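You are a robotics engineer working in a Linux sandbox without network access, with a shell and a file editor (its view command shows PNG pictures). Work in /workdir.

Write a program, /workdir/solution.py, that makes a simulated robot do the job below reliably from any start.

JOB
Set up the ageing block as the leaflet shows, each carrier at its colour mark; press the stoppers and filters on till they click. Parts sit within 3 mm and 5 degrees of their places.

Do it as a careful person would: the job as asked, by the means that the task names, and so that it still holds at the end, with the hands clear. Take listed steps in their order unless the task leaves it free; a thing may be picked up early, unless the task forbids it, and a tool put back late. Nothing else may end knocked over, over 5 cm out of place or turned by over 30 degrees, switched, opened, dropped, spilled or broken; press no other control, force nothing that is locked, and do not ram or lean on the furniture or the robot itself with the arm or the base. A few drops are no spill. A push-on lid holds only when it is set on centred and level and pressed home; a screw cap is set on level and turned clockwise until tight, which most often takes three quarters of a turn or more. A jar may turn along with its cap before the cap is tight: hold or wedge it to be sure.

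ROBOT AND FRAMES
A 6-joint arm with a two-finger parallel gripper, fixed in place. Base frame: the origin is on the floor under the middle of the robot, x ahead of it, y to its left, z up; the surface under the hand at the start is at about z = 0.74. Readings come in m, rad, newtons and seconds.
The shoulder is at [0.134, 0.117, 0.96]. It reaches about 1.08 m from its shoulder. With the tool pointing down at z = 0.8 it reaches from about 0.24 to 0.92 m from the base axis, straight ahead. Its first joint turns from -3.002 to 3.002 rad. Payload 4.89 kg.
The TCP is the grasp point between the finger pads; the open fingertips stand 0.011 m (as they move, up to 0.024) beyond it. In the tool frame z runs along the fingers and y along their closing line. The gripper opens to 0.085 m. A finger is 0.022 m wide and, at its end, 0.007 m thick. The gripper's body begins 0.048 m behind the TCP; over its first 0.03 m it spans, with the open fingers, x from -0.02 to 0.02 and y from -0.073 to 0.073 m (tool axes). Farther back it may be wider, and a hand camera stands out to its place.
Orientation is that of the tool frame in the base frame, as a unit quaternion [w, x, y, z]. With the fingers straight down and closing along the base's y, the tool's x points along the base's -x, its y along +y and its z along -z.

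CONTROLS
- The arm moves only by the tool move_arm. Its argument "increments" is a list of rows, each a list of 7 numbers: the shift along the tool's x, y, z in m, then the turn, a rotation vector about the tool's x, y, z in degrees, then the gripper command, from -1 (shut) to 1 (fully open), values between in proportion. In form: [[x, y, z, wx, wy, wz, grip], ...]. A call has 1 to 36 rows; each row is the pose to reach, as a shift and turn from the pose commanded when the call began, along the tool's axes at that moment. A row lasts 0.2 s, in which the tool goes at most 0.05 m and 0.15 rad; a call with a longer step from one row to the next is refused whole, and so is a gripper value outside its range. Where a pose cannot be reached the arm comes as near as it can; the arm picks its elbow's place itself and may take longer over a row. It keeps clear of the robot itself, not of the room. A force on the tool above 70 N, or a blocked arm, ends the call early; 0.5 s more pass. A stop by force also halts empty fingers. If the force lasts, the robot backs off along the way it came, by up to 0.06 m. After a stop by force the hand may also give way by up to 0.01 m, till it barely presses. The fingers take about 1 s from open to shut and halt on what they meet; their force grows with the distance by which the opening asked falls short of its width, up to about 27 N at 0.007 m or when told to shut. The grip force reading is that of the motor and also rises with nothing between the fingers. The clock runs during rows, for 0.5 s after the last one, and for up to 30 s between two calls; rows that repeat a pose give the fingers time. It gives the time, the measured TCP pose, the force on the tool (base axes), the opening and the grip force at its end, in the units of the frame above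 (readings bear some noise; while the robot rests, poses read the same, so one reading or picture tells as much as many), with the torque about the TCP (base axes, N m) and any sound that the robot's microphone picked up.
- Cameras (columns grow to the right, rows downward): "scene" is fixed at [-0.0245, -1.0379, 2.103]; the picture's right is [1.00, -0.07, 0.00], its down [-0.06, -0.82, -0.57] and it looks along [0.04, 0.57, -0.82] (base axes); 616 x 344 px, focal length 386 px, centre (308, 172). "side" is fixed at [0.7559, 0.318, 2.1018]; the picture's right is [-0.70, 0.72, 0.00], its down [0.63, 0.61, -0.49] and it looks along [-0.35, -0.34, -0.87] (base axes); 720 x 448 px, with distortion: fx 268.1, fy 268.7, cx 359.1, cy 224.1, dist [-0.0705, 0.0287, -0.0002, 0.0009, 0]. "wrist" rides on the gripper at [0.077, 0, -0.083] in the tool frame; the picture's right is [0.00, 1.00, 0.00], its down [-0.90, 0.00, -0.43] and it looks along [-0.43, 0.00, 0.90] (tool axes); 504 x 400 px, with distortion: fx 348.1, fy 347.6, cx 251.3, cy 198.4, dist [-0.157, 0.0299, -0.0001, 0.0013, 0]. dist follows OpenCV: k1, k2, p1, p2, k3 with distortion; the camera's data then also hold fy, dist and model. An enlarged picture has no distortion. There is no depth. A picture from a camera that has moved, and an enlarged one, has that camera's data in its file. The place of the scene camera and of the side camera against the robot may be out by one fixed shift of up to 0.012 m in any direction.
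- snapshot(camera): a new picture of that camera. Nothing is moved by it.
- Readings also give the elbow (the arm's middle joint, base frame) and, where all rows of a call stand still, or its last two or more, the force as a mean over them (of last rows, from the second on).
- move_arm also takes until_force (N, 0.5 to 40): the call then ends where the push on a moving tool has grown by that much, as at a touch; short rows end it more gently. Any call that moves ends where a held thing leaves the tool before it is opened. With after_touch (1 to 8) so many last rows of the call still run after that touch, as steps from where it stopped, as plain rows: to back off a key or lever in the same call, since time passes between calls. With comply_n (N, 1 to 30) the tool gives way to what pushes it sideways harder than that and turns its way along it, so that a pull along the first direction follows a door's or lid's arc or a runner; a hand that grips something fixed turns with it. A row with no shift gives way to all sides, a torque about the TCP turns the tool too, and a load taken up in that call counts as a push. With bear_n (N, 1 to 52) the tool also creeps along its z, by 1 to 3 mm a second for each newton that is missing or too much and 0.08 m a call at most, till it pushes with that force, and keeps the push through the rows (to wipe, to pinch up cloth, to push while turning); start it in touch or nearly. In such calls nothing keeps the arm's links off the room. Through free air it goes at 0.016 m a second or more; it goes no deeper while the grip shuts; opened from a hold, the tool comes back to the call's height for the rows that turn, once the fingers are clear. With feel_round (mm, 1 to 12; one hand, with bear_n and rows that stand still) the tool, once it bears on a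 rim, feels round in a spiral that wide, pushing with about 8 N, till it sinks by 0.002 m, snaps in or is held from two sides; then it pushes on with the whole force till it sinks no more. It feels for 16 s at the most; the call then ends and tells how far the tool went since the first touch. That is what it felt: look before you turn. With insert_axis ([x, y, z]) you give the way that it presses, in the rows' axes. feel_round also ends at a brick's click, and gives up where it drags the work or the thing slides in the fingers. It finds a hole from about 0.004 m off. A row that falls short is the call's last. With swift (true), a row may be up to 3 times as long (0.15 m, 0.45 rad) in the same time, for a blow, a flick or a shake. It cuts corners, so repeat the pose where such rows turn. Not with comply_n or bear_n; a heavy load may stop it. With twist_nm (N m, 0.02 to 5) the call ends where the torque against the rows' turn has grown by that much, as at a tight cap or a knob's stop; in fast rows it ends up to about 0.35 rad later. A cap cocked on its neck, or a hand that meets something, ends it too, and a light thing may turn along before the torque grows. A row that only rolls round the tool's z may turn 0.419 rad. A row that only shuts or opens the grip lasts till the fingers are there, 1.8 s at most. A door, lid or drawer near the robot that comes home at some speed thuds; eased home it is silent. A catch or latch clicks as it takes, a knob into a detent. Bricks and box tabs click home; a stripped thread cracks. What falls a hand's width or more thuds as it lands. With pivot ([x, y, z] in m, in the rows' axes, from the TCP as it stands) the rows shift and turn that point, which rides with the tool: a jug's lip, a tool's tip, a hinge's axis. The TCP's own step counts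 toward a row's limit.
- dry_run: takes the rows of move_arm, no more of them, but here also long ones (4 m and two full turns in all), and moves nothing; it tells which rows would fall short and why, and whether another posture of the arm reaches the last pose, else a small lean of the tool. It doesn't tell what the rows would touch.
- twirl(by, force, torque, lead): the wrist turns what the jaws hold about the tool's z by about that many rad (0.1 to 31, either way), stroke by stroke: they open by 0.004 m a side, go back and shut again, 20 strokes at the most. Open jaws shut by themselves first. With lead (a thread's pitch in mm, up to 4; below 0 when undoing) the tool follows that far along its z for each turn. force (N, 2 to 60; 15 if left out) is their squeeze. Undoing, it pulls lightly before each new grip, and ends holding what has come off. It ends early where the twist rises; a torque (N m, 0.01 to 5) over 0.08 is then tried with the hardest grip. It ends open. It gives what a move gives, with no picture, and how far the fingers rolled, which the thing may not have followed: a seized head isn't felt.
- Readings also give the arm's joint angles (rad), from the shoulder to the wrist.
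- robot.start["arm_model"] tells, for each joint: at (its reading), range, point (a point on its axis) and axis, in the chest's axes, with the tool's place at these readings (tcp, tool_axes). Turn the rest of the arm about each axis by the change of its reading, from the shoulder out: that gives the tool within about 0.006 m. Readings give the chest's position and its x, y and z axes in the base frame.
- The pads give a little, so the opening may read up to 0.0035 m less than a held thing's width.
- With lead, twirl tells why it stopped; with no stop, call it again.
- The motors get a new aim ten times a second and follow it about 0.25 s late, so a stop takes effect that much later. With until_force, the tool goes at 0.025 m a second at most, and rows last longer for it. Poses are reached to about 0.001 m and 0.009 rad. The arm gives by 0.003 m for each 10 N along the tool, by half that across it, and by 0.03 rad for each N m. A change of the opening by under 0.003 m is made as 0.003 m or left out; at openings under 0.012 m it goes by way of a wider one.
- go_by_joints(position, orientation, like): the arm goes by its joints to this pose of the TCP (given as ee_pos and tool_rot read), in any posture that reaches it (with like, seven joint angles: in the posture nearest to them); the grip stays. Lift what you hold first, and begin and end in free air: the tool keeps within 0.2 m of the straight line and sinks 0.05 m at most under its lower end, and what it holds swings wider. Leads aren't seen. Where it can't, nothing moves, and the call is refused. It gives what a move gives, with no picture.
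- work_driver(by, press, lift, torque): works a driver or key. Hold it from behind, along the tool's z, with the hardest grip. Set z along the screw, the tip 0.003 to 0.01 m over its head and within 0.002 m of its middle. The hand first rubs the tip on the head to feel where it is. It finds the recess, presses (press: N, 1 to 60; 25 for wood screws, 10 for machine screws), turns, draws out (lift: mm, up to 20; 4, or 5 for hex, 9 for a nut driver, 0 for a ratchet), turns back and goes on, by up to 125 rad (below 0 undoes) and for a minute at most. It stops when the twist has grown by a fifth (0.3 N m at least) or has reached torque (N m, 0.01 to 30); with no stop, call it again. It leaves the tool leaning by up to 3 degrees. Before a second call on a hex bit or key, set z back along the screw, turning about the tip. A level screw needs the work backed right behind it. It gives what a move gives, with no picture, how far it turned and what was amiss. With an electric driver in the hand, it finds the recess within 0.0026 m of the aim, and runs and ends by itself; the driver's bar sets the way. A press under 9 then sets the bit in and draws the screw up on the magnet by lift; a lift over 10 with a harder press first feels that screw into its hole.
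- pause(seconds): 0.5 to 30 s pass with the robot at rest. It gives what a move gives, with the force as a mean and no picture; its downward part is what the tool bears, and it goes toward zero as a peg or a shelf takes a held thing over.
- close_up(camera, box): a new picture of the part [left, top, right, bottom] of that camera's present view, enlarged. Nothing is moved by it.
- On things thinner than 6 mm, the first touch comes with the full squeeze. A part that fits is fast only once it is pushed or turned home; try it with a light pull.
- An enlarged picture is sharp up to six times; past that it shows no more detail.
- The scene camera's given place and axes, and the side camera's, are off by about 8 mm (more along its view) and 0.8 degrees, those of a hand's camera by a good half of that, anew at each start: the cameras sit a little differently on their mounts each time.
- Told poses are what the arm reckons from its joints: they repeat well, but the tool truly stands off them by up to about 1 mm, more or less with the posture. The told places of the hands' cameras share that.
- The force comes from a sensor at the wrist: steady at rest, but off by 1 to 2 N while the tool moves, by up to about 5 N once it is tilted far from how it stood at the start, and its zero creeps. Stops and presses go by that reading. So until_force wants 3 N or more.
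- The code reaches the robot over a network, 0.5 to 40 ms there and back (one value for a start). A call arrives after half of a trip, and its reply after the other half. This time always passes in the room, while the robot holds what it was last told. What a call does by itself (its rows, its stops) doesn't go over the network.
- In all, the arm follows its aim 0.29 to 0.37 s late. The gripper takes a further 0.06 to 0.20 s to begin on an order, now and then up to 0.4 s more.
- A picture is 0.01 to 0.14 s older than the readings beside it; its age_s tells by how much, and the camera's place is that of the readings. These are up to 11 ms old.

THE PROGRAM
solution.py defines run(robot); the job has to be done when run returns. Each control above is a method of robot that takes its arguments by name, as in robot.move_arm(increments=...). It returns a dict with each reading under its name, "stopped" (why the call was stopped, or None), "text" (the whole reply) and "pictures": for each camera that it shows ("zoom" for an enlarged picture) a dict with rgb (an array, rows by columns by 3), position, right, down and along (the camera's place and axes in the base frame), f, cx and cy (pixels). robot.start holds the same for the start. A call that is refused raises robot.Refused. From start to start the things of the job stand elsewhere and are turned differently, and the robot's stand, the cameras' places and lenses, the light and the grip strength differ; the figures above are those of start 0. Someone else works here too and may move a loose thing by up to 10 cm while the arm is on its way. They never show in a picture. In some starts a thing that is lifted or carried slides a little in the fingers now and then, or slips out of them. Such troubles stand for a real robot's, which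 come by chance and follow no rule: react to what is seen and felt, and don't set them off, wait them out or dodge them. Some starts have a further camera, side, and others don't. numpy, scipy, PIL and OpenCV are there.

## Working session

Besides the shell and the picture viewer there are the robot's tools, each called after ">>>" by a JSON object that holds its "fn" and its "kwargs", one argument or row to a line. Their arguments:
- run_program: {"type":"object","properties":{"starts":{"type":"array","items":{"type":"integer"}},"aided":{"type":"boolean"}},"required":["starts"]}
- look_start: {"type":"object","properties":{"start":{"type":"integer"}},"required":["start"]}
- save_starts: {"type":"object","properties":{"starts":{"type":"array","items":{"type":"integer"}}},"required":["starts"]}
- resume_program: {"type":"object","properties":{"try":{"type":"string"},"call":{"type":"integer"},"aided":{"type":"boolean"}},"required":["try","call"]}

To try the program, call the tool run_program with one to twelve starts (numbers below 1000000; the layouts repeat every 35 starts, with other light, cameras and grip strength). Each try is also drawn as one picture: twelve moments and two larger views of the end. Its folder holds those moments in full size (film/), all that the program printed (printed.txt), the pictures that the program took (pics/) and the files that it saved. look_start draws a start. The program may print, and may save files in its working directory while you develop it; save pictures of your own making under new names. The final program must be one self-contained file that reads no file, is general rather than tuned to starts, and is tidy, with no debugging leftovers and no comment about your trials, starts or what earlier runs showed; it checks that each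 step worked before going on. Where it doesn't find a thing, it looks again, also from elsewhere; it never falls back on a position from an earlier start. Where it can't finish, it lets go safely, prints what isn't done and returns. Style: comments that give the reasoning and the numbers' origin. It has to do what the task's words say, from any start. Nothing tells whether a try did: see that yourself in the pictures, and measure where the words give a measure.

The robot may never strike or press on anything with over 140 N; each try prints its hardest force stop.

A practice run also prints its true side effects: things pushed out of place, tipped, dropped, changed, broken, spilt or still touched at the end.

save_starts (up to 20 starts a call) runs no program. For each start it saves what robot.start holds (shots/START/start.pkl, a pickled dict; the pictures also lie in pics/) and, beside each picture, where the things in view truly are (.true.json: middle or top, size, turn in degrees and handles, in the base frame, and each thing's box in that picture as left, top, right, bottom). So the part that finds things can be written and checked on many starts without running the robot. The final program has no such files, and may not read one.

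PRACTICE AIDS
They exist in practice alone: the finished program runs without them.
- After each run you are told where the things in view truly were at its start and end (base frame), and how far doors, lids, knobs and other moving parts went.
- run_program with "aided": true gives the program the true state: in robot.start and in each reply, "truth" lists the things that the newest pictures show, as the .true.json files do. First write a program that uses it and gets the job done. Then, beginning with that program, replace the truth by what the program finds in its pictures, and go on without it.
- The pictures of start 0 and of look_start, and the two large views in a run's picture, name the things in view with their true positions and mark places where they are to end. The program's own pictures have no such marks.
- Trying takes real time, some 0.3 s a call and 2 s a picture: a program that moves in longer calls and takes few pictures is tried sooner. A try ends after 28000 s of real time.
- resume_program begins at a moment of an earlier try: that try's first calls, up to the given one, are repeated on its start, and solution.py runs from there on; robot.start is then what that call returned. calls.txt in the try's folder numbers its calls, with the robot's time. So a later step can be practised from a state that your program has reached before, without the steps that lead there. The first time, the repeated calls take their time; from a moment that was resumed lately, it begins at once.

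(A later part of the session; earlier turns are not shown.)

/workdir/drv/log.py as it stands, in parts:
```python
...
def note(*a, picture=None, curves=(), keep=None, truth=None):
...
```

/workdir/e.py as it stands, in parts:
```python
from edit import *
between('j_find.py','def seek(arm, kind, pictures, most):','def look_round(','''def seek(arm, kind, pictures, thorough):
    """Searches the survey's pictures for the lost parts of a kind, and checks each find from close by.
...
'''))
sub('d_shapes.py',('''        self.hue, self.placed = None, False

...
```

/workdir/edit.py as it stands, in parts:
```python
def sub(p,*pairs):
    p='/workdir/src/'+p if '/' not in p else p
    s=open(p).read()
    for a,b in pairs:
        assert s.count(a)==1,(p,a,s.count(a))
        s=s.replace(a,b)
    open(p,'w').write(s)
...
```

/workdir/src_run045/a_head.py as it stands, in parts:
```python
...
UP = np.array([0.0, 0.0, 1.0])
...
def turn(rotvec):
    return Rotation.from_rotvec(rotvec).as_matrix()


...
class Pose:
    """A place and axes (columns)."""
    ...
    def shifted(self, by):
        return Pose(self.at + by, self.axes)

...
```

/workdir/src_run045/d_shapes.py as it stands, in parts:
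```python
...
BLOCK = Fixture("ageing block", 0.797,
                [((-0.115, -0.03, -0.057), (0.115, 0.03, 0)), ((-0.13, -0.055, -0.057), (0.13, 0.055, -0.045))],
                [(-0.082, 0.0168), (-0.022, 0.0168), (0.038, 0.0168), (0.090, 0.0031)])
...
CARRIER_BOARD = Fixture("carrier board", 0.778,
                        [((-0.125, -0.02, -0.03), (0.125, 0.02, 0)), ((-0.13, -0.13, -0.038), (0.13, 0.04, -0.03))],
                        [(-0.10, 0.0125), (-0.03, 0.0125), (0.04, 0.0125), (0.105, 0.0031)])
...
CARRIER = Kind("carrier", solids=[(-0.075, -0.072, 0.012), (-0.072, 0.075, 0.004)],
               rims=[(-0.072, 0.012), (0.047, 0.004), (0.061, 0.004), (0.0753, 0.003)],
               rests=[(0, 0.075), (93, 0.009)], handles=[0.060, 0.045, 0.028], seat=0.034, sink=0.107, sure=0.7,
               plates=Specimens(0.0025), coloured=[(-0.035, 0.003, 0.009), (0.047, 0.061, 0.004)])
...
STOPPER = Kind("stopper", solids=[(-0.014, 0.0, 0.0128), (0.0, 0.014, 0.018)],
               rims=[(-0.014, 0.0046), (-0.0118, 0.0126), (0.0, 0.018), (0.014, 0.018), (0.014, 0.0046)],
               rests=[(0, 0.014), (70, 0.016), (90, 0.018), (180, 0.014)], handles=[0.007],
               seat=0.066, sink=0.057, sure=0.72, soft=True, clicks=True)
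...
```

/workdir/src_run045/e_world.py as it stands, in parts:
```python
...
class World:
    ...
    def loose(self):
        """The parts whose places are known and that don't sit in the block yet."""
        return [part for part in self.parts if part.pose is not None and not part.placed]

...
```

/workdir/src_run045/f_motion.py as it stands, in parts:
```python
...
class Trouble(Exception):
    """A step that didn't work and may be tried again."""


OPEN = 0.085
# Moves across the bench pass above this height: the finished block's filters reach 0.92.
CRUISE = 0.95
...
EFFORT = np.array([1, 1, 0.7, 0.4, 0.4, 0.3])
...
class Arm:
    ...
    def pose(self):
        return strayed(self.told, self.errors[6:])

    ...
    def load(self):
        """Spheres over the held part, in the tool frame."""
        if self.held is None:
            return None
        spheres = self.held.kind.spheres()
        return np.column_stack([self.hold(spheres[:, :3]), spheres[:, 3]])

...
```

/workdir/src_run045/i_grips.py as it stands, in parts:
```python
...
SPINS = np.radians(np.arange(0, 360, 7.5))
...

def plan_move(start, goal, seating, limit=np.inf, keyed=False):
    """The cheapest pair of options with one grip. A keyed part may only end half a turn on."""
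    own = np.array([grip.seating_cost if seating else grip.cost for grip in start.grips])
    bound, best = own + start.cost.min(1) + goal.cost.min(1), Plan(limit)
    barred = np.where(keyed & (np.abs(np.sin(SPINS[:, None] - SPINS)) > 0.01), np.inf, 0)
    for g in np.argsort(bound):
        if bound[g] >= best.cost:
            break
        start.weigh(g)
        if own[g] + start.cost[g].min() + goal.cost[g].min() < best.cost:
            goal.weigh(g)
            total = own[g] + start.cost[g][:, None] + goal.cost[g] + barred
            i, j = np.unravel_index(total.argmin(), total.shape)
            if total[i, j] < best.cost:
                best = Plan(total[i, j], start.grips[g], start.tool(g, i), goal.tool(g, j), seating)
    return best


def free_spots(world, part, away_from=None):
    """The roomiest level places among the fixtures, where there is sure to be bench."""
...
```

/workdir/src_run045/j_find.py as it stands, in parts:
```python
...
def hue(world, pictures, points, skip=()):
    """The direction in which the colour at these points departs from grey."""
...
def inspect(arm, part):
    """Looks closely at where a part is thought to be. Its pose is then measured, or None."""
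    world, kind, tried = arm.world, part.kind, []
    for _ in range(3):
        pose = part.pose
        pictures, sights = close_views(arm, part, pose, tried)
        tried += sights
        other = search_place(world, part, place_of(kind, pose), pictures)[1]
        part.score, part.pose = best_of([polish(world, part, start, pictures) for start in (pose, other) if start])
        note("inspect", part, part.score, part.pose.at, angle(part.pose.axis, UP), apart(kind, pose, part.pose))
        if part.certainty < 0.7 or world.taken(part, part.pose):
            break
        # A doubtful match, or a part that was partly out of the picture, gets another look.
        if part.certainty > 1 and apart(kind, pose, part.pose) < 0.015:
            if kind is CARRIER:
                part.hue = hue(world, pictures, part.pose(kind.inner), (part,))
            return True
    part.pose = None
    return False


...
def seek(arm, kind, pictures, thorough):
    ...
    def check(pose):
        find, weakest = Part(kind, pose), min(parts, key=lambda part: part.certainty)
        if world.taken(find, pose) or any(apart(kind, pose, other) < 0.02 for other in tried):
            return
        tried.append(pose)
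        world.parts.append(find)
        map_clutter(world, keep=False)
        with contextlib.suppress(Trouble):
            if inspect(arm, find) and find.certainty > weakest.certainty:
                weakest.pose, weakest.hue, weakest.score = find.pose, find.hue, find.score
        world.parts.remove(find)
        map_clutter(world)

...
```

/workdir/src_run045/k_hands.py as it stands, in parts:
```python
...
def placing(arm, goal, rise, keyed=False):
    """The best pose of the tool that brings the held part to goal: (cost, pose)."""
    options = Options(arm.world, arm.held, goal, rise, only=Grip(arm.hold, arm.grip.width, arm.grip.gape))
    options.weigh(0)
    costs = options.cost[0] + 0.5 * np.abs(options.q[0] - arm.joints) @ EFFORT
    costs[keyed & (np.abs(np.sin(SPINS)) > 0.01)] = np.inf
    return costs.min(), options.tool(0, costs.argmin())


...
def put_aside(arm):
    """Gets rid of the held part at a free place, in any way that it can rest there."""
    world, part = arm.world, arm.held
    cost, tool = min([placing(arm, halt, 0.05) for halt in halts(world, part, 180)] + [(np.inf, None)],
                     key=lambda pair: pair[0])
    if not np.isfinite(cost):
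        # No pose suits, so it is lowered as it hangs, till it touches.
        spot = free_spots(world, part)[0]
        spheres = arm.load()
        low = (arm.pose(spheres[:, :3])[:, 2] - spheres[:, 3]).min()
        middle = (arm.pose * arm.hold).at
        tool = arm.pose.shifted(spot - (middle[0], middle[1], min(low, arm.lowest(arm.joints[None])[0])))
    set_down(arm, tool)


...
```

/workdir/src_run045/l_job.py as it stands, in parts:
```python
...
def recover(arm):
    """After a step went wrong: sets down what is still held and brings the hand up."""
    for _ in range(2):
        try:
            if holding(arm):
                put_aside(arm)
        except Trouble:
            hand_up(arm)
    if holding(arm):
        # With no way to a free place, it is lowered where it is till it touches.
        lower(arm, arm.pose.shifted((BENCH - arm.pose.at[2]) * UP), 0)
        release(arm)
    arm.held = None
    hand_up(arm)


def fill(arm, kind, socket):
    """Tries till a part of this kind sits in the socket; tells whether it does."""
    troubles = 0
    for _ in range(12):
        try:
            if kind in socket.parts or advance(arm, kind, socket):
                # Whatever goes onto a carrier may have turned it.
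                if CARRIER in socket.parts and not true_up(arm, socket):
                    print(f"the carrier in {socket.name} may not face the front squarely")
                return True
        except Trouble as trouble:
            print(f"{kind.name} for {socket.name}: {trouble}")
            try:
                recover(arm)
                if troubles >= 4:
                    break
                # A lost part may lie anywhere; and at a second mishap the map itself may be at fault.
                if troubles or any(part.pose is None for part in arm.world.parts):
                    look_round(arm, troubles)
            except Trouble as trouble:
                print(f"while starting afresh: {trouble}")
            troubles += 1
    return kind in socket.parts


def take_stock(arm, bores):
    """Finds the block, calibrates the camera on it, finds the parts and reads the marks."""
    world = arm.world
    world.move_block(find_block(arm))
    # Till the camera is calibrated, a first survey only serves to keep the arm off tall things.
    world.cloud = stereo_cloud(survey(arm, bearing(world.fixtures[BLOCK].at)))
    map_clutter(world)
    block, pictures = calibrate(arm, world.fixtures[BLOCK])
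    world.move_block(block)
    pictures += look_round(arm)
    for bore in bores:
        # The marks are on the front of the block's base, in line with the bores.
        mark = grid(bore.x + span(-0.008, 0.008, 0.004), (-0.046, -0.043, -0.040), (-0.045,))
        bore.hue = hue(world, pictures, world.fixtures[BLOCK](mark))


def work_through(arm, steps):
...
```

```bash
cd /workdir && python3 - <<'E'
from edit import *
sub('d_shapes.py',("""               rims=[(-0.014, 0.0046), (-0.0118, 0.0126), (0.0, 0.018), (0.014, 0.018), (0.014, 0.0046)],
""","""               rims=[(-0.014, 0.0065), (-0.014, 0.0109), (-0.011, 0.0127), (0.0, 0.018), (0.014, 0.018),
                     (0.014, 0.0046)],
"""))
sub('j_find.py',
("""    world, kind, tried = arm.world, part.kind, []
    for _ in range(3):""","""    world, kind, tried = arm.world, part.kind, []
    for _ in range(4):"""),
("""                part.hue = hue(world, pictures, part.pose(kind.inner), (part,))
""","""                part.hue = hue(world, pictures, part.pose(kind.inner), (part,))
                # Its two faces look alike; its front is the one that faces as its board does.
                if part.pose.axes[:, 1] @ world.fixtures.get(CARRIER_BOARD, part.pose).axes[:, 1] < 0:
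                    part.pose *= Pose(np.zeros(3), turn(np.pi * UP))
"""))
sub('i_grips.py',
('''def plan_move(start, goal, seating, limit=np.inf, keyed=False):
    """The cheapest pair of options with one grip. A keyed part may only end half a turn on."""
''','''def keying(spins, keyed):
    """The cost of a part's ending turned by spins. A keyed one had best not, and may only by half a turn."""
    return np.where(np.abs(np.sin(spins)) > 0.01, np.inf, 1 - np.cos(spins)) if keyed else 0


def plan_move(start, goal, seating, limit=np.inf, keyed=False):
    """The cheapest pair of options with one grip."""
'''),
("    barred = np.where(keyed & (np.abs(np.sin(SPINS[:, None] - SPINS)) > 0.01), np.inf, 0)\n","    barred = keying(SPINS[:, None] - SPINS, keyed)\n"))
sub('k_hands.py',
("""    costs = options.cost[0] + 0.5 * np.abs(options.q[0] - arm.joints) @ EFFORT
    costs[keyed & (np.abs(np.sin(SPINS)) > 0.01)] = np.inf
""","""    costs = options.cost[0] + 0.5 * np.abs(options.q[0] - arm.joints) @ EFFORT + keying(SPINS, keyed)
"""),
("""        spot = free_spots(world, part)[0]
        spheres = arm.load()
""","""        spots, spheres = free_spots(world, part), arm.load()
        if not spots:
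            raise Trouble(f"there is no free place for the {part}")
"""),
("arm.pose.shifted(spot - (middle[0]","arm.pose.shifted(spots[0] - (middle[0]"))
sub('f_motion.py',
('''    """A step that didn't work and may be tried again."""

''','''    """A step that didn't work and may be tried again."""


# A fit to a useless picture may end in a numerical error; that is a failed step like any other.
MISHAPS = (Trouble, ValueError, IndexError, cv2.error)'''))
s=open('src/l_job.py').read().replace('except Trouble as trouble','except MISHAPS as trouble').replace('except Trouble:','except MISHAPS:')
s=s.replace("""        bore.hue = hue(world, pictures, world.fixtures[BLOCK](mark))
""","""        bore.hue = hue(world, pictures, world.fixtures[BLOCK](mark))
        note("hues", np.array([part.hue @ bore.hue for part in world.loose() if part.kind is CARRIER]))
""")
open('src/l_job.py','w').write(s)
E
sed -n 1,16p src/f_motion.py; ./build.sh drv/log.py; python3 plansim.py 1 6 10 9
```

```text
# ---------------------------------------------------------------- moving and looking

class Trouble(Exception):
    """A step that didn't work and may be tried again."""


# A fit to a useless picture may end in a numerical error; that is a failed step like any other.
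MISHAPS = (Trouble, ValueError, IndexError, cv2.error)
OPEN = 0.085
# Moves across the bench pass above this height: the finished block's filters reach 0.92.
CRUISE = 0.95
# The wrist camera in the tool frame, and its lean toward the fingers (from the robot's data).
LENS, LENS_LEAN = np.array([0.077, 0.0, -0.083]), 25.5
# What is looked at is put this many degrees above the picture's middle, clear of the fingers.
AIM_HIGH = 9.5
6 0 []
10 0 ['move stop']
9 0 []
```

```bash
cd /workdir && sed -i 's/contextlib.suppress(Trouble)/contextlib.suppress(*MISHAPS)/' src/j_find.py && ./build.sh drv/log.py
```

```text
(no output)
```

>>> {"fn": "run_program", "kwargs": {
  "starts": [2106,2110,2132,2125,2114,2105,2107,2121]
}}

```text
start 2106: the program ran to its end; ended at 1082 s after 533 calls; force stops 0; side effects: none; picture: runs/046_start2106/film.png
truly, at the start (base frame, m): ageing block middle [0.791, 0.152, 0.768], turned -177.0 degrees; ageing tube middle [0.887, 0.418, 0.795], turned -33.0 degrees; specimen carrier middle [0.797, -0.057, 0.823], turned -99.0 degrees; ageing tube middle [0.774, 0.458, 0.803], turned -113.0 degrees; specimen carrier middle [0.786, -0.126, 0.823], turned -99.0 degrees; ageing tube middle [0.846, 0.303, 0.795], turned -126.0 degrees; specimen carrier middle [0.807, 0.012, 0.823], turned -99.0 degrees; dial thermometer middle [0.649, -0.211, 0.749], turned 34.0 degrees; bored stopper middle [0.665, 0.256, 0.754], turned 8.0 degrees; air filter middle [0.904, -0.062, 0.752], turned -72.0 degrees; bored stopper middle [0.658, 0.402, 0.754], turned 16.0 degrees; air filter middle [0.757, -0.016, 0.76], turned 167.0 degrees; bored stopper middle [0.701, 0.471, 0.762], turned 107.0 degrees; air filter middle [0.666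, -0.059, 0.76], turned -9.0 degrees; blue plug middle [0.706, -0.301, 0.746], turned 1.0 degrees; blue plug middle [0.742, -0.301, 0.746], turned 1.0 degrees
truly, at the end (base frame, m): ageing block middle [0.791, 0.152, 0.768], turned -177.0 degrees; ageing tube middle [0.753, 0.149, 0.807], turned -52.0 degrees; specimen carrier middle [0.872, 0.156, 0.831], turned -178.0 degrees; ageing tube middle [0.873, 0.157, 0.807], turned -132.0 degrees; specimen carrier middle [0.813, 0.153, 0.831], turned -177.0 degrees; ageing tube middle [0.813, 0.154, 0.807], turned -140.0 degrees; specimen carrier middle [0.753, 0.149, 0.831], turned -177.0 degrees; dial thermometer middle [0.701, 0.146, 0.795], turned -114.0 degrees; bored stopper middle [0.753, 0.149, 0.862], turned -3.0 degrees; air filter middle [0.872, 0.156, 0.906], turned -54.0 degrees; bored stopper middle [0.873, 0.157, 0.862], turned -4.0 degrees; air filter middle [0.813, 0.153, 0.906], turned -174.0 degrees; bored stopper middle [0.813, 0.154, 0.862], turned 71.0 degrees; air filter middle [0.753, 0.149, 0.906], turned 10.0 degrees; blue plug middle [0.706, -0.301, 0.746], turned 1.0 degrees; blue plug middle [0.742, -0.301, 0.746], turned 1.0 degrees
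truly, parts that move: brown kit box right lid wing turns from 90 (shut) to 0 (open) degrees: 0 at the start, 0 to 0 on the way, 0 at the end; brown kit box lid flap turns from 90 (shut) to 0 (open) degrees: 0 at the start, 0 to 0 on the way, 0 at the end
All is set up.

start 2110: the program ran to its end; ended at 1115 s after 544 calls; force stops 0; side effects: none; picture: runs/046_start2110/film.png
truly, at the start (base frame, m): ageing block middle [0.731, -0.26, 0.768], turned -176.0 degrees; ageing tube middle [0.766, 0.145, 0.803], turned -88.0 degrees; specimen carrier middle [0.753, -0.475, 0.823], turned -96.0 degrees; ageing tube middle [0.772, -0.119, 0.795], turned 173.0 degrees; specimen carrier middle [0.746, -0.545, 0.823], turned -96.0 degrees; ageing tube middle [0.608, -0.062, 0.795], turned 143.0 degrees; specimen carrier middle [0.761, -0.405, 0.823], turned -96.0 degrees; dial thermometer middle [0.648, -0.55, 0.757], turned -145.0 degrees; bored stopper middle [0.64, -0.151, 0.754], turned -45.0 degrees; air filter middle [0.875, -0.521, 0.752], turned 148.0 degrees; bored stopper middle [0.832, 0.037, 0.756], turned 102.0 degrees; air filter middle [0.682, -0.376, 0.76], turned 116.0 degrees; bored stopper middle [0.711, -0.107, 0.754], turned 27.0 degrees; air filter middle [0.851, -0.4, 0.752], turned 100.0 degrees
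truly, at the end (base frame, m): ageing block middle [0.731, -0.26, 0.768], turned -176.0 degrees; ageing tube middle [0.813, -0.254, 0.807], turned -115.0 degrees; specimen carrier middle [0.813, -0.254, 0.831], turned -176.0 degrees; ageing tube middle [0.693, -0.263, 0.807], turned 160.0 degrees; specimen carrier middle [0.752, -0.259, 0.831], turned -176.0 degrees; ageing tube middle [0.753, -0.258, 0.807], turned 129.0 degrees; specimen carrier middle [0.692, -0.262, 0.831], turned -176.0 degrees; dial thermometer middle [0.64, -0.266, 0.796], turned 160.0 degrees; bored stopper middle [0.753, -0.258, 0.862], turned -57.0 degrees; air filter middle [0.692, -0.262, 0.906], turned 152.0 degrees; bored stopper middle [0.693, -0.263, 0.862], turned 24.0 degrees; air filter middle [0.752, -0.259, 0.906], turned 127.0 degrees; bored stopper middle [0.813, -0.254, 0.862], turned 18.0 degrees; air filter middle [0.813, -0.254, 0.906], turned 111.0 degrees
truly, parts that move: brown kit box lid flap turns from 90 (shut) to 0 (open) degrees: 0 at the start, 0 to 0 on the way, 0 at the end; brown kit box lid turns from 90 (shut) to 0 (open) degrees: 0 at the start, 0 to 0 on the way, 0 at the end; brown kit box right lid wing turns from 90 (shut) to 0 (open) degrees: 0 at the start, 0 to 0 on the way, 0 at the end
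All is set up.

start 2132: the program ran to its end; ended at 1172 s after 576 calls; force stops 0; side effects: none; picture: runs/046_start2132/film.png
truly, at the start (base frame, m): ageing block middle [0.791, 0.019, 0.768], turned -175.0 degrees; ageing tube middle [0.793, 0.21, 0.795], turned -74.0 degrees; specimen carrier middle [0.815, -0.167, 0.823], turned -90.0 degrees; ageing tube middle [0.663, 0.348, 0.795], turned 142.0 degrees; specimen carrier middle [0.815, -0.237, 0.823], turned -90.0 degrees; ageing tube middle [0.699, 0.234, 0.795], turned 143.0 degrees; specimen carrier middle [0.815, -0.097, 0.823], turned -90.0 degrees; dial thermometer middle [0.956, -0.226, 0.749], turned -5.0 degrees; bored stopper middle [0.705, 0.177, 0.754], turned -86.0 degrees; air filter middle [0.865, -0.25, 0.752], turned 177.0 degrees; bored stopper middle [0.851, 0.178, 0.754], turned 79.0 degrees; air filter middle [1.018, -0.202, 0.752], turned 101.0 degrees; bored stopper middle [0.642, 0.167, 0.754], turned 38.0 degrees; air filter middle [0.642, -0.156, 0.752], turned -144.0 degrees; blue plug middle [0.706, -0.401, 0.746], turned 1.0 degrees; carrier board middle [0.77, -0.197, 0.759], turned -90.0 degrees
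truly, at the end (base frame, m): ageing block middle [0.791, 0.019, 0.768], turned -175.0 degrees; ageing tube middle [0.813, 0.021, 0.807], turned -90.0 degrees; specimen carrier middle [0.874, 0.025, 0.831], turned -176.0 degrees; ageing tube middle [0.753, 0.015, 0.807], turned 111.0 degrees; specimen carrier middle [0.814, 0.02, 0.831], turned -175.0 degrees; ageing tube middle [0.873, 0.025, 0.807], turned 125.0 degrees; specimen carrier middle [0.752, 0.015, 0.831], turned -175.0 degrees; dial thermometer middle [0.7, 0.012, 0.795], turned -82.0 degrees; bored stopper middle [0.813, 0.021, 0.862], turned -97.0 degrees; air filter middle [0.813, 0.021, 0.906], turned -171.0 degrees; bored stopper middle [0.873, 0.025, 0.862], turned 66.0 degrees; air filter middle [0.752, 0.015, 0.906], turned 113.0 degrees; bored stopper middle [0.753, 0.015, 0.862], turned 28.0 degrees; air filter middle [0.873, 0.025, 0.906], turned -125.0 degrees; blue plug middle [0.706, -0.401, 0.746], turned 1.0 degrees; carrier board middle [0.77, -0.197, 0.759], turned -90.0 degrees
truly, parts that move: brown kit box right lid wing turns from 90 (shut) to 0 (open) degrees: 0 at the start, 0 to 0 on the way, 0 at the end; brown kit box lid flap turns from 90 (shut) to 0 (open) degrees: 0 at the start, 0 to 0 on the way, 0 at the end; brown kit box lid turns from 90 (shut) to 0 (open) degrees: 0 at the start, 0 to 0 on the way, 0 at the end; label printer lid turns from 0 (shut) to 100 (open) degrees: -0 at the start, -0 to -0 on the way, -0 at the end
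tube for bore 1: the tube didn't come up (stopped in row 2: the held thing left the tool; the commanded pose is now the measured one)
All is set up.

start 2125: the program ran to its end; ended at 1276 s after 637 calls; force stops 0; side effects: none; picture: runs/046_start2125/film.png
truly, at the start (base frame, m): ageing block middle [0.823, -0.145, 0.768], turned -95.0 degrees; ageing tube middle [0.878, 0.063, 0.795], turned -18.0 degrees; specimen carrier middle [0.775, -0.405, 0.823], turned -93.0 degrees; ageing tube middle [0.695, 0.121, 0.803], turned 141.0 degrees; specimen carrier middle [0.771, -0.475, 0.823], turned -93.0 degrees; ageing tube middle [0.679, -0.054, 0.795], turned -91.0 degrees; specimen carrier middle [0.78, -0.335, 0.823], turned -93.0 degrees; dial thermometer middle [0.953, -0.536, 0.749], turned 156.0 degrees; bored stopper middle [0.875, 0.143, 0.756], turned 127.0 degrees; air filter middle [0.731, -0.411, 0.76], turned 61.0 degrees; bored stopper middle [0.642, 0.03, 0.754], turned -27.0 degrees; air filter middle [0.931, -0.437, 0.752], turned -147.0 degrees; bored stopper middle [0.658, -0.159, 0.754], turned 70.0 degrees; tube board middle [0.77, 0.112, 0.759], turned -90.0 degrees; brown kit box lid flap middle [0.79, 0.277, 0.741], turned to 0.0 degrees (shut 90.0, open 0.0); brown kit box right lid wing middle [0.682, 0.377, 0.741], turned to 0.0 degrees (shut 90.0, open 0.0)
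truly, at the end (base frame, m): ageing block middle [0.823, -0.145, 0.768], turned -95.0 degrees; ageing tube middle [0.825, -0.123, 0.807], turned -29.0 degrees; specimen carrier middle [0.831, -0.063, 0.831], turned -94.0 degrees; ageing tube middle [0.831, -0.063, 0.807], turned 128.0 degrees; specimen carrier middle [0.825, -0.123, 0.831], turned -94.0 degrees; ageing tube middle [0.82, -0.183, 0.807], turned -94.0 degrees; specimen carrier middle [0.821, -0.183, 0.831], turned -95.0 degrees; dial thermometer middle [0.815, -0.234, 0.795], turned 104.0 degrees; bored stopper middle [0.82, -0.183, 0.862], turned 76.0 degrees; air filter middle [0.82, -0.183, 0.906], turned 79.0 degrees; bored stopper middle [0.825, -0.123, 0.862], turned -43.0 degrees; air filter middle [0.825, -0.123, 0.906], turned -130.0 degrees; bored stopper middle [0.831, -0.063, 0.862], turned 80.0 degrees; tube board middle [0.77, 0.112, 0.759], turned -90.0 degrees; brown kit box lid flap middle [0.79, 0.277, 0.741], turned to 0.0 degrees (shut 90.0, open 0.0); brown kit box right lid wing middle [0.682, 0.377, 0.741], turned to 0.0 degrees (shut 90.0, open 0.0)
truly, parts that move: brown kit box lid flap turns from 90 (shut) to 0 (open) degrees: 0 at the start, 0 to 0 on the way, 0 at the end; brown kit box right lid wing turns from 90 (shut) to 0 (open) degrees: 0 at the start, 0 to 0 on the way, 0 at the end; brown kit box lid turns from 90 (shut) to 0 (open) degrees: 0 at the start, 0 to 0 on the way, 0 at the end; brown kit box right back ear turns from 90 (shut) to 0 (open) degrees: 0 at the start, 0 to 0 on the way, 0 at the end
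carrier for bore 3: the carrier didn't come up (stopped in row 2: the held thing left the tool; the commanded pose is now the measured one)
All is set up.

start 2114: the program ran to its end; ended at 1259 s after 574 calls; force stops 0; side effects: none; picture: runs/046_start2114/film.png
truly, at the start (base frame, m): ageing block middle [0.815, -0.148, 0.768], turned -87.0 degrees; ageing tube middle [0.88, 0.078, 0.755], turned 89.0 degrees; specimen carrier middle [0.743, -0.426, 0.823], turned -98.0 degrees; ageing tube middle [0.641, -0.168, 0.795], turned -116.0 degrees; specimen carrier middle [0.734, -0.495, 0.823], turned -98.0 degrees; ageing tube middle [0.603, 0.13, 0.795], turned 114.0 degrees; specimen carrier middle [0.753, -0.357, 0.823], turned -98.0 degrees; dial thermometer middle [0.852, -0.422, 0.749], turned -159.0 degrees; bored stopper middle [0.834, 0.112, 0.754], turned 85.0 degrees; air filter middle [0.849, -0.334, 0.752], turned -29.0 degrees; bored stopper middle [0.602, 0.021, 0.754], turned 101.0 degrees; air filter middle [0.601, -0.532, 0.76], turned 84.0 degrees; bored stopper middle [0.629, -0.104, 0.754], turned -127.0 degrees; air filter middle [0.939, -0.452, 0.752], turned -83.0 degrees; carrier board middle [0.695, -0.449, 0.759], turned -98.0 degrees; blue plug middle [0.656, -0.651, 0.746], turned 1.0 degrees
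truly, at the end (base frame, m): ageing block middle [0.815, -0.148, 0.768], turned -87.0 degrees; ageing tube middle [0.817, -0.187, 0.807], turned 140.0 degrees; specimen carrier middle [0.813, -0.066, 0.831], turned -88.0 degrees; ageing tube middle [0.815, -0.126, 0.807], turned -108.0 degrees; specimen carrier middle [0.816, -0.126, 0.831], turned -87.0 degrees; ageing tube middle [0.812, -0.066, 0.807], turned 102.0 degrees; specimen carrier middle [0.817, -0.187, 0.831], turned -87.0 degrees; dial thermometer middle [0.82, -0.237, 0.796], turned 42.0 degrees; bored stopper middle [0.817, -0.187, 0.862], turned 99.0 degrees; air filter middle [0.812, -0.066, 0.906], turned -10.0 degrees; bored stopper middle [0.815, -0.126, 0.862], turned 95.0 degrees; air filter middle [0.816, -0.126, 0.906], turned 117.0 degrees; bored stopper middle [0.812, -0.066, 0.862], turned -118.0 degrees; air filter middle [0.817, -0.187, 0.906], turned -72.0 degrees; carrier board middle [0.695, -0.449, 0.759], turned -98.0 degrees; blue plug middle [0.656, -0.651, 0.746], turned 1.0 degrees
truly, parts that move: brown kit box lid turns from 90 (shut) to 0 (open) degrees: 0 at the start, 0 to 0 on the way, 0 at the end; brown kit box right lid wing turns from 90 (shut) to 0 (open) degrees: 0 at the start, 0 to 0 on the way, 0 at the end; brown kit box lid flap turns from 90 (shut) to 0 (open) degrees: 0 at the start, 0 to 0 on the way, 0 at the end
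All is set up.

start 2105: the program ran to its end; ended at 2171 s after 997 calls; force stops 0; side effects: none; picture: runs/046_start2105/film.png
truly, at the start (base frame, m): ageing block middle [0.669, -0.058, 0.768], turned -91.0 degrees; ageing tube middle [0.715, 0.281, 0.803], turned 124.0 degrees; specimen carrier middle [0.739, -0.312, 0.823], turned -82.0 degrees; ageing tube middle [0.843, 0.155, 0.795], turned 80.0 degrees; specimen carrier middle [0.749, -0.382, 0.823], turned -82.0 degrees; ageing tube middle [0.806, 0.025, 0.795], turned 2.0 degrees; specimen carrier middle [0.729, -0.243, 0.823], turned -82.0 degrees; dial thermometer middle [0.902, -0.384, 0.749], turned 2.0 degrees; bored stopper middle [0.593, 0.14, 0.754], turned 151.0 degrees; air filter middle [0.833, -0.359, 0.752], turned -18.0 degrees; bored stopper middle [0.714, 0.207, 0.762], turned -172.0 degrees; air filter middle [0.577, -0.473, 0.752], turned -147.0 degrees; bored stopper middle [0.609, 0.251, 0.754], turned -163.0 degrees; air filter middle [0.85, -0.306, 0.752], turned -153.0 degrees; carrier board middle [0.698, -0.348, 0.759], turned -82.0 degrees
truly, at the end (base frame, m): ageing block middle [0.669, -0.058, 0.768], turned -91.0 degrees; ageing tube middle [0.668, -0.096, 0.807], turned 98.0 degrees; specimen carrier middle [0.672, 0.024, 0.831], turned -91.0 degrees; ageing tube middle [0.67, -0.037, 0.807], turned 64.0 degrees; specimen carrier middle [0.671, -0.037, 0.831], turned -92.0 degrees; ageing tube middle [0.671, 0.024, 0.807], turned 1.0 degrees; specimen carrier middle [0.667, -0.096, 0.831], turned -92.0 degrees; dial thermometer middle [0.666, -0.148, 0.795], turned -10.0 degrees; bored stopper middle [0.671, 0.024, 0.862],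 turned 149.0 degrees; air filter middle [0.671, -0.037, 0.906], turned 3.0 degrees; bored stopper middle [0.67, -0.037, 0.862], turned 164.0 degrees; air filter middle [0.656, 0.183, 0.76], turned -93.0 degrees; bored stopper middle [0.668, -0.096, 0.862], turned 165.0 degrees; air filter middle [0.672, 0.024, 0.906], turned -132.0 degrees; carrier board middle [0.698, -0.348, 0.759], turned -82.0 degrees
truly, parts that move: brown kit box right lid wing turns from 90 (shut) to 0 (open) degrees: 0 at the start, 0 to 0 on the way, 0 at the end; brown kit box lid turns from 90 (shut) to 0 (open) degrees: 0 at the start, 0 to 0 on the way, 0 at the end; brown kit box lid flap turns from 90 (shut) to 0 (open) degrees: 0 at the start, 0 to 0 on the way, 0 at the end
Not done: filter in bore 3

start 2107: the program ran to its end; ended at 1198 s after 567 calls; force stops 0; side effects: none; picture: runs/046_start2107/film.png
truly, at the start (base frame, m): ageing block middle [0.689, -0.261, 0.768], turned -179.0 degrees; ageing tube middle [0.818, 0.044, 0.756], turned 106.0 degrees; specimen carrier middle [0.721, -0.479, 0.823], turned -90.0 degrees; ageing tube middle [0.892, 0.003, 0.755], turned 94.0 degrees; specimen carrier middle [0.721, -0.549, 0.823], turned -90.0 degrees; ageing tube middle [0.649, -0.017, 0.803], turned -166.0 degrees; specimen carrier middle [0.721, -0.409, 0.823], turned -90.0 degrees; dial thermometer middle [0.567, -0.414, 0.753], turned -118.0 degrees; bored stopper middle [0.644, 0.053, 0.762], turned 95.0 degrees; air filter middle [0.801, -0.397, 0.752], turned -139.0 degrees; bored stopper middle [0.653, -0.143, 0.754], turned -71.0 degrees; air filter middle [0.512, -0.456, 0.751], turned 134.0 degrees; bored stopper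 middle [0.555, -0.135, 0.754], turned -104.0 degrees; air filter middle [0.592, -0.633, 0.76], turned 40.0 degrees; carrier board middle [0.676, -0.509, 0.759], turned -90.0 degrees
truly, at the end (base frame, m): ageing block middle [0.689, -0.261, 0.768], turned -179.0 degrees; ageing tube middle [0.711, -0.26, 0.807], turned 70.0 degrees; specimen carrier middle [0.771, -0.26, 0.831], turned -178.0 degrees; ageing tube middle [0.651, -0.262, 0.807], turned 108.0 degrees; specimen carrier middle [0.712, -0.261, 0.831], turned -178.0 degrees; ageing tube middle [0.771, -0.259, 0.807], turned -180.0 degrees; specimen carrier middle [0.652, -0.262, 0.831], turned -179.0 degrees; dial thermometer middle [0.6, -0.262, 0.795], turned 56.0 degrees; bored stopper middle [0.711, -0.26, 0.862], turned 76.0 degrees; air filter middle [0.771, -0.259, 0.906], turned -130.0 degrees; bored stopper middle [0.651, -0.262, 0.862], turned -85.0 degrees; air filter middle [0.652, -0.262, 0.906], turned -179.0 degrees; bored stopper middle [0.771, -0.259, 0.862], turned -97.0 degrees; air filter middle [0.712, -0.261, 0.906], turned 64.0 degrees; carrier board middle [0.676, -0.509, 0.759], turned -90.0 degrees
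truly, parts that move: brown kit box lid flap turns from 90 (shut) to 0 (open) degrees: 0 at the start, 0 to 0 on the way, 0 at the end
All is set up.

start 2121: the program ran to its end; ended at 2183 s after 975 calls; force stops 0; side effects: none; picture: runs/046_start2121/film.png
truly, at the start (base frame, m): ageing block middle [0.827, 0.003, 0.768], turned -94.0 degrees; ageing tube middle [0.769, 0.264, 0.803], turned 154.0 degrees; specimen carrier middle [0.815, -0.267, 0.823], turned -90.0 degrees; ageing tube middle [0.694, 0.029, 0.795], turned -138.0 degrees; specimen carrier middle [0.815, -0.337, 0.823], turned -90.0 degrees; ageing tube middle [0.643, 0.094, 0.795], turned -152.0 degrees; specimen carrier middle [0.815, -0.197, 0.823], turned -90.0 degrees; dial thermometer middle [0.645, -0.256, 0.749], turned 170.0 degrees; bored stopper middle [0.647, 0.179, 0.754], turned -70.0 degrees; air filter middle [0.759, -0.423, 0.76], turned -9.0 degrees; bored stopper middle [0.642, 0.259, 0.754], turned 168.0 degrees; air filter middle [0.894, -0.298, 0.752], turned 146.0 degrees; bored stopper middle [0.713, 0.095, 0.754], turned 159.0 degrees; air filter middle [0.867, -0.244, 0.752], turned 163.0 degrees
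truly, at the end (base frame, m): ageing block middle [0.827, 0.003, 0.768], turned -94.0 degrees; ageing tube middle [0.83, 0.025, 0.807], turned 134.0 degrees; specimen carrier middle [0.834, 0.084, 0.831], turned -94.0 degrees; ageing tube middle [0.833, 0.084, 0.807], turned -136.0 degrees; specimen carrier middle [0.83, 0.026, 0.831], turned -93.0 degrees; ageing tube middle [0.825, -0.034, 0.807], turned -150.0 degrees; specimen carrier middle [0.826, -0.035, 0.831], turned -94.0 degrees; dial thermometer middle [0.822, -0.086, 0.795], turned 63.0 degrees; bored stopper middle [0.83, 0.025, 0.862], turned -71.0 degrees; air filter middle [0.833, 0.084, 0.906], turned 25.0 degrees; bored stopper middle [0.833, 0.084, 0.862], turned 155.0 degrees; air filter middle [0.715, -0.291, 0.76], turned -8.0 degrees; bored stopper middle [0.825, -0.034, 0.862], turned 146.0 degrees; air filter middle [0.83, 0.026, 0.906], turned -178.0 degrees
truly, parts that move: brown kit box right lid wing turns from 90 (shut) to 0 (open) degrees: 0 at the start, 0 to 0 on the way, 0 at the end; brown kit box right back ear turns from 90 (shut) to 0 (open) degrees: 0 at the start, 0 to 0 on the way, 0 at the end; brown kit box lid flap turns from 90 (shut) to 0 (open) degrees: 0 at the start, 0 to 0 on the way, 0 at the end
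Not done: filter in bore 3
```

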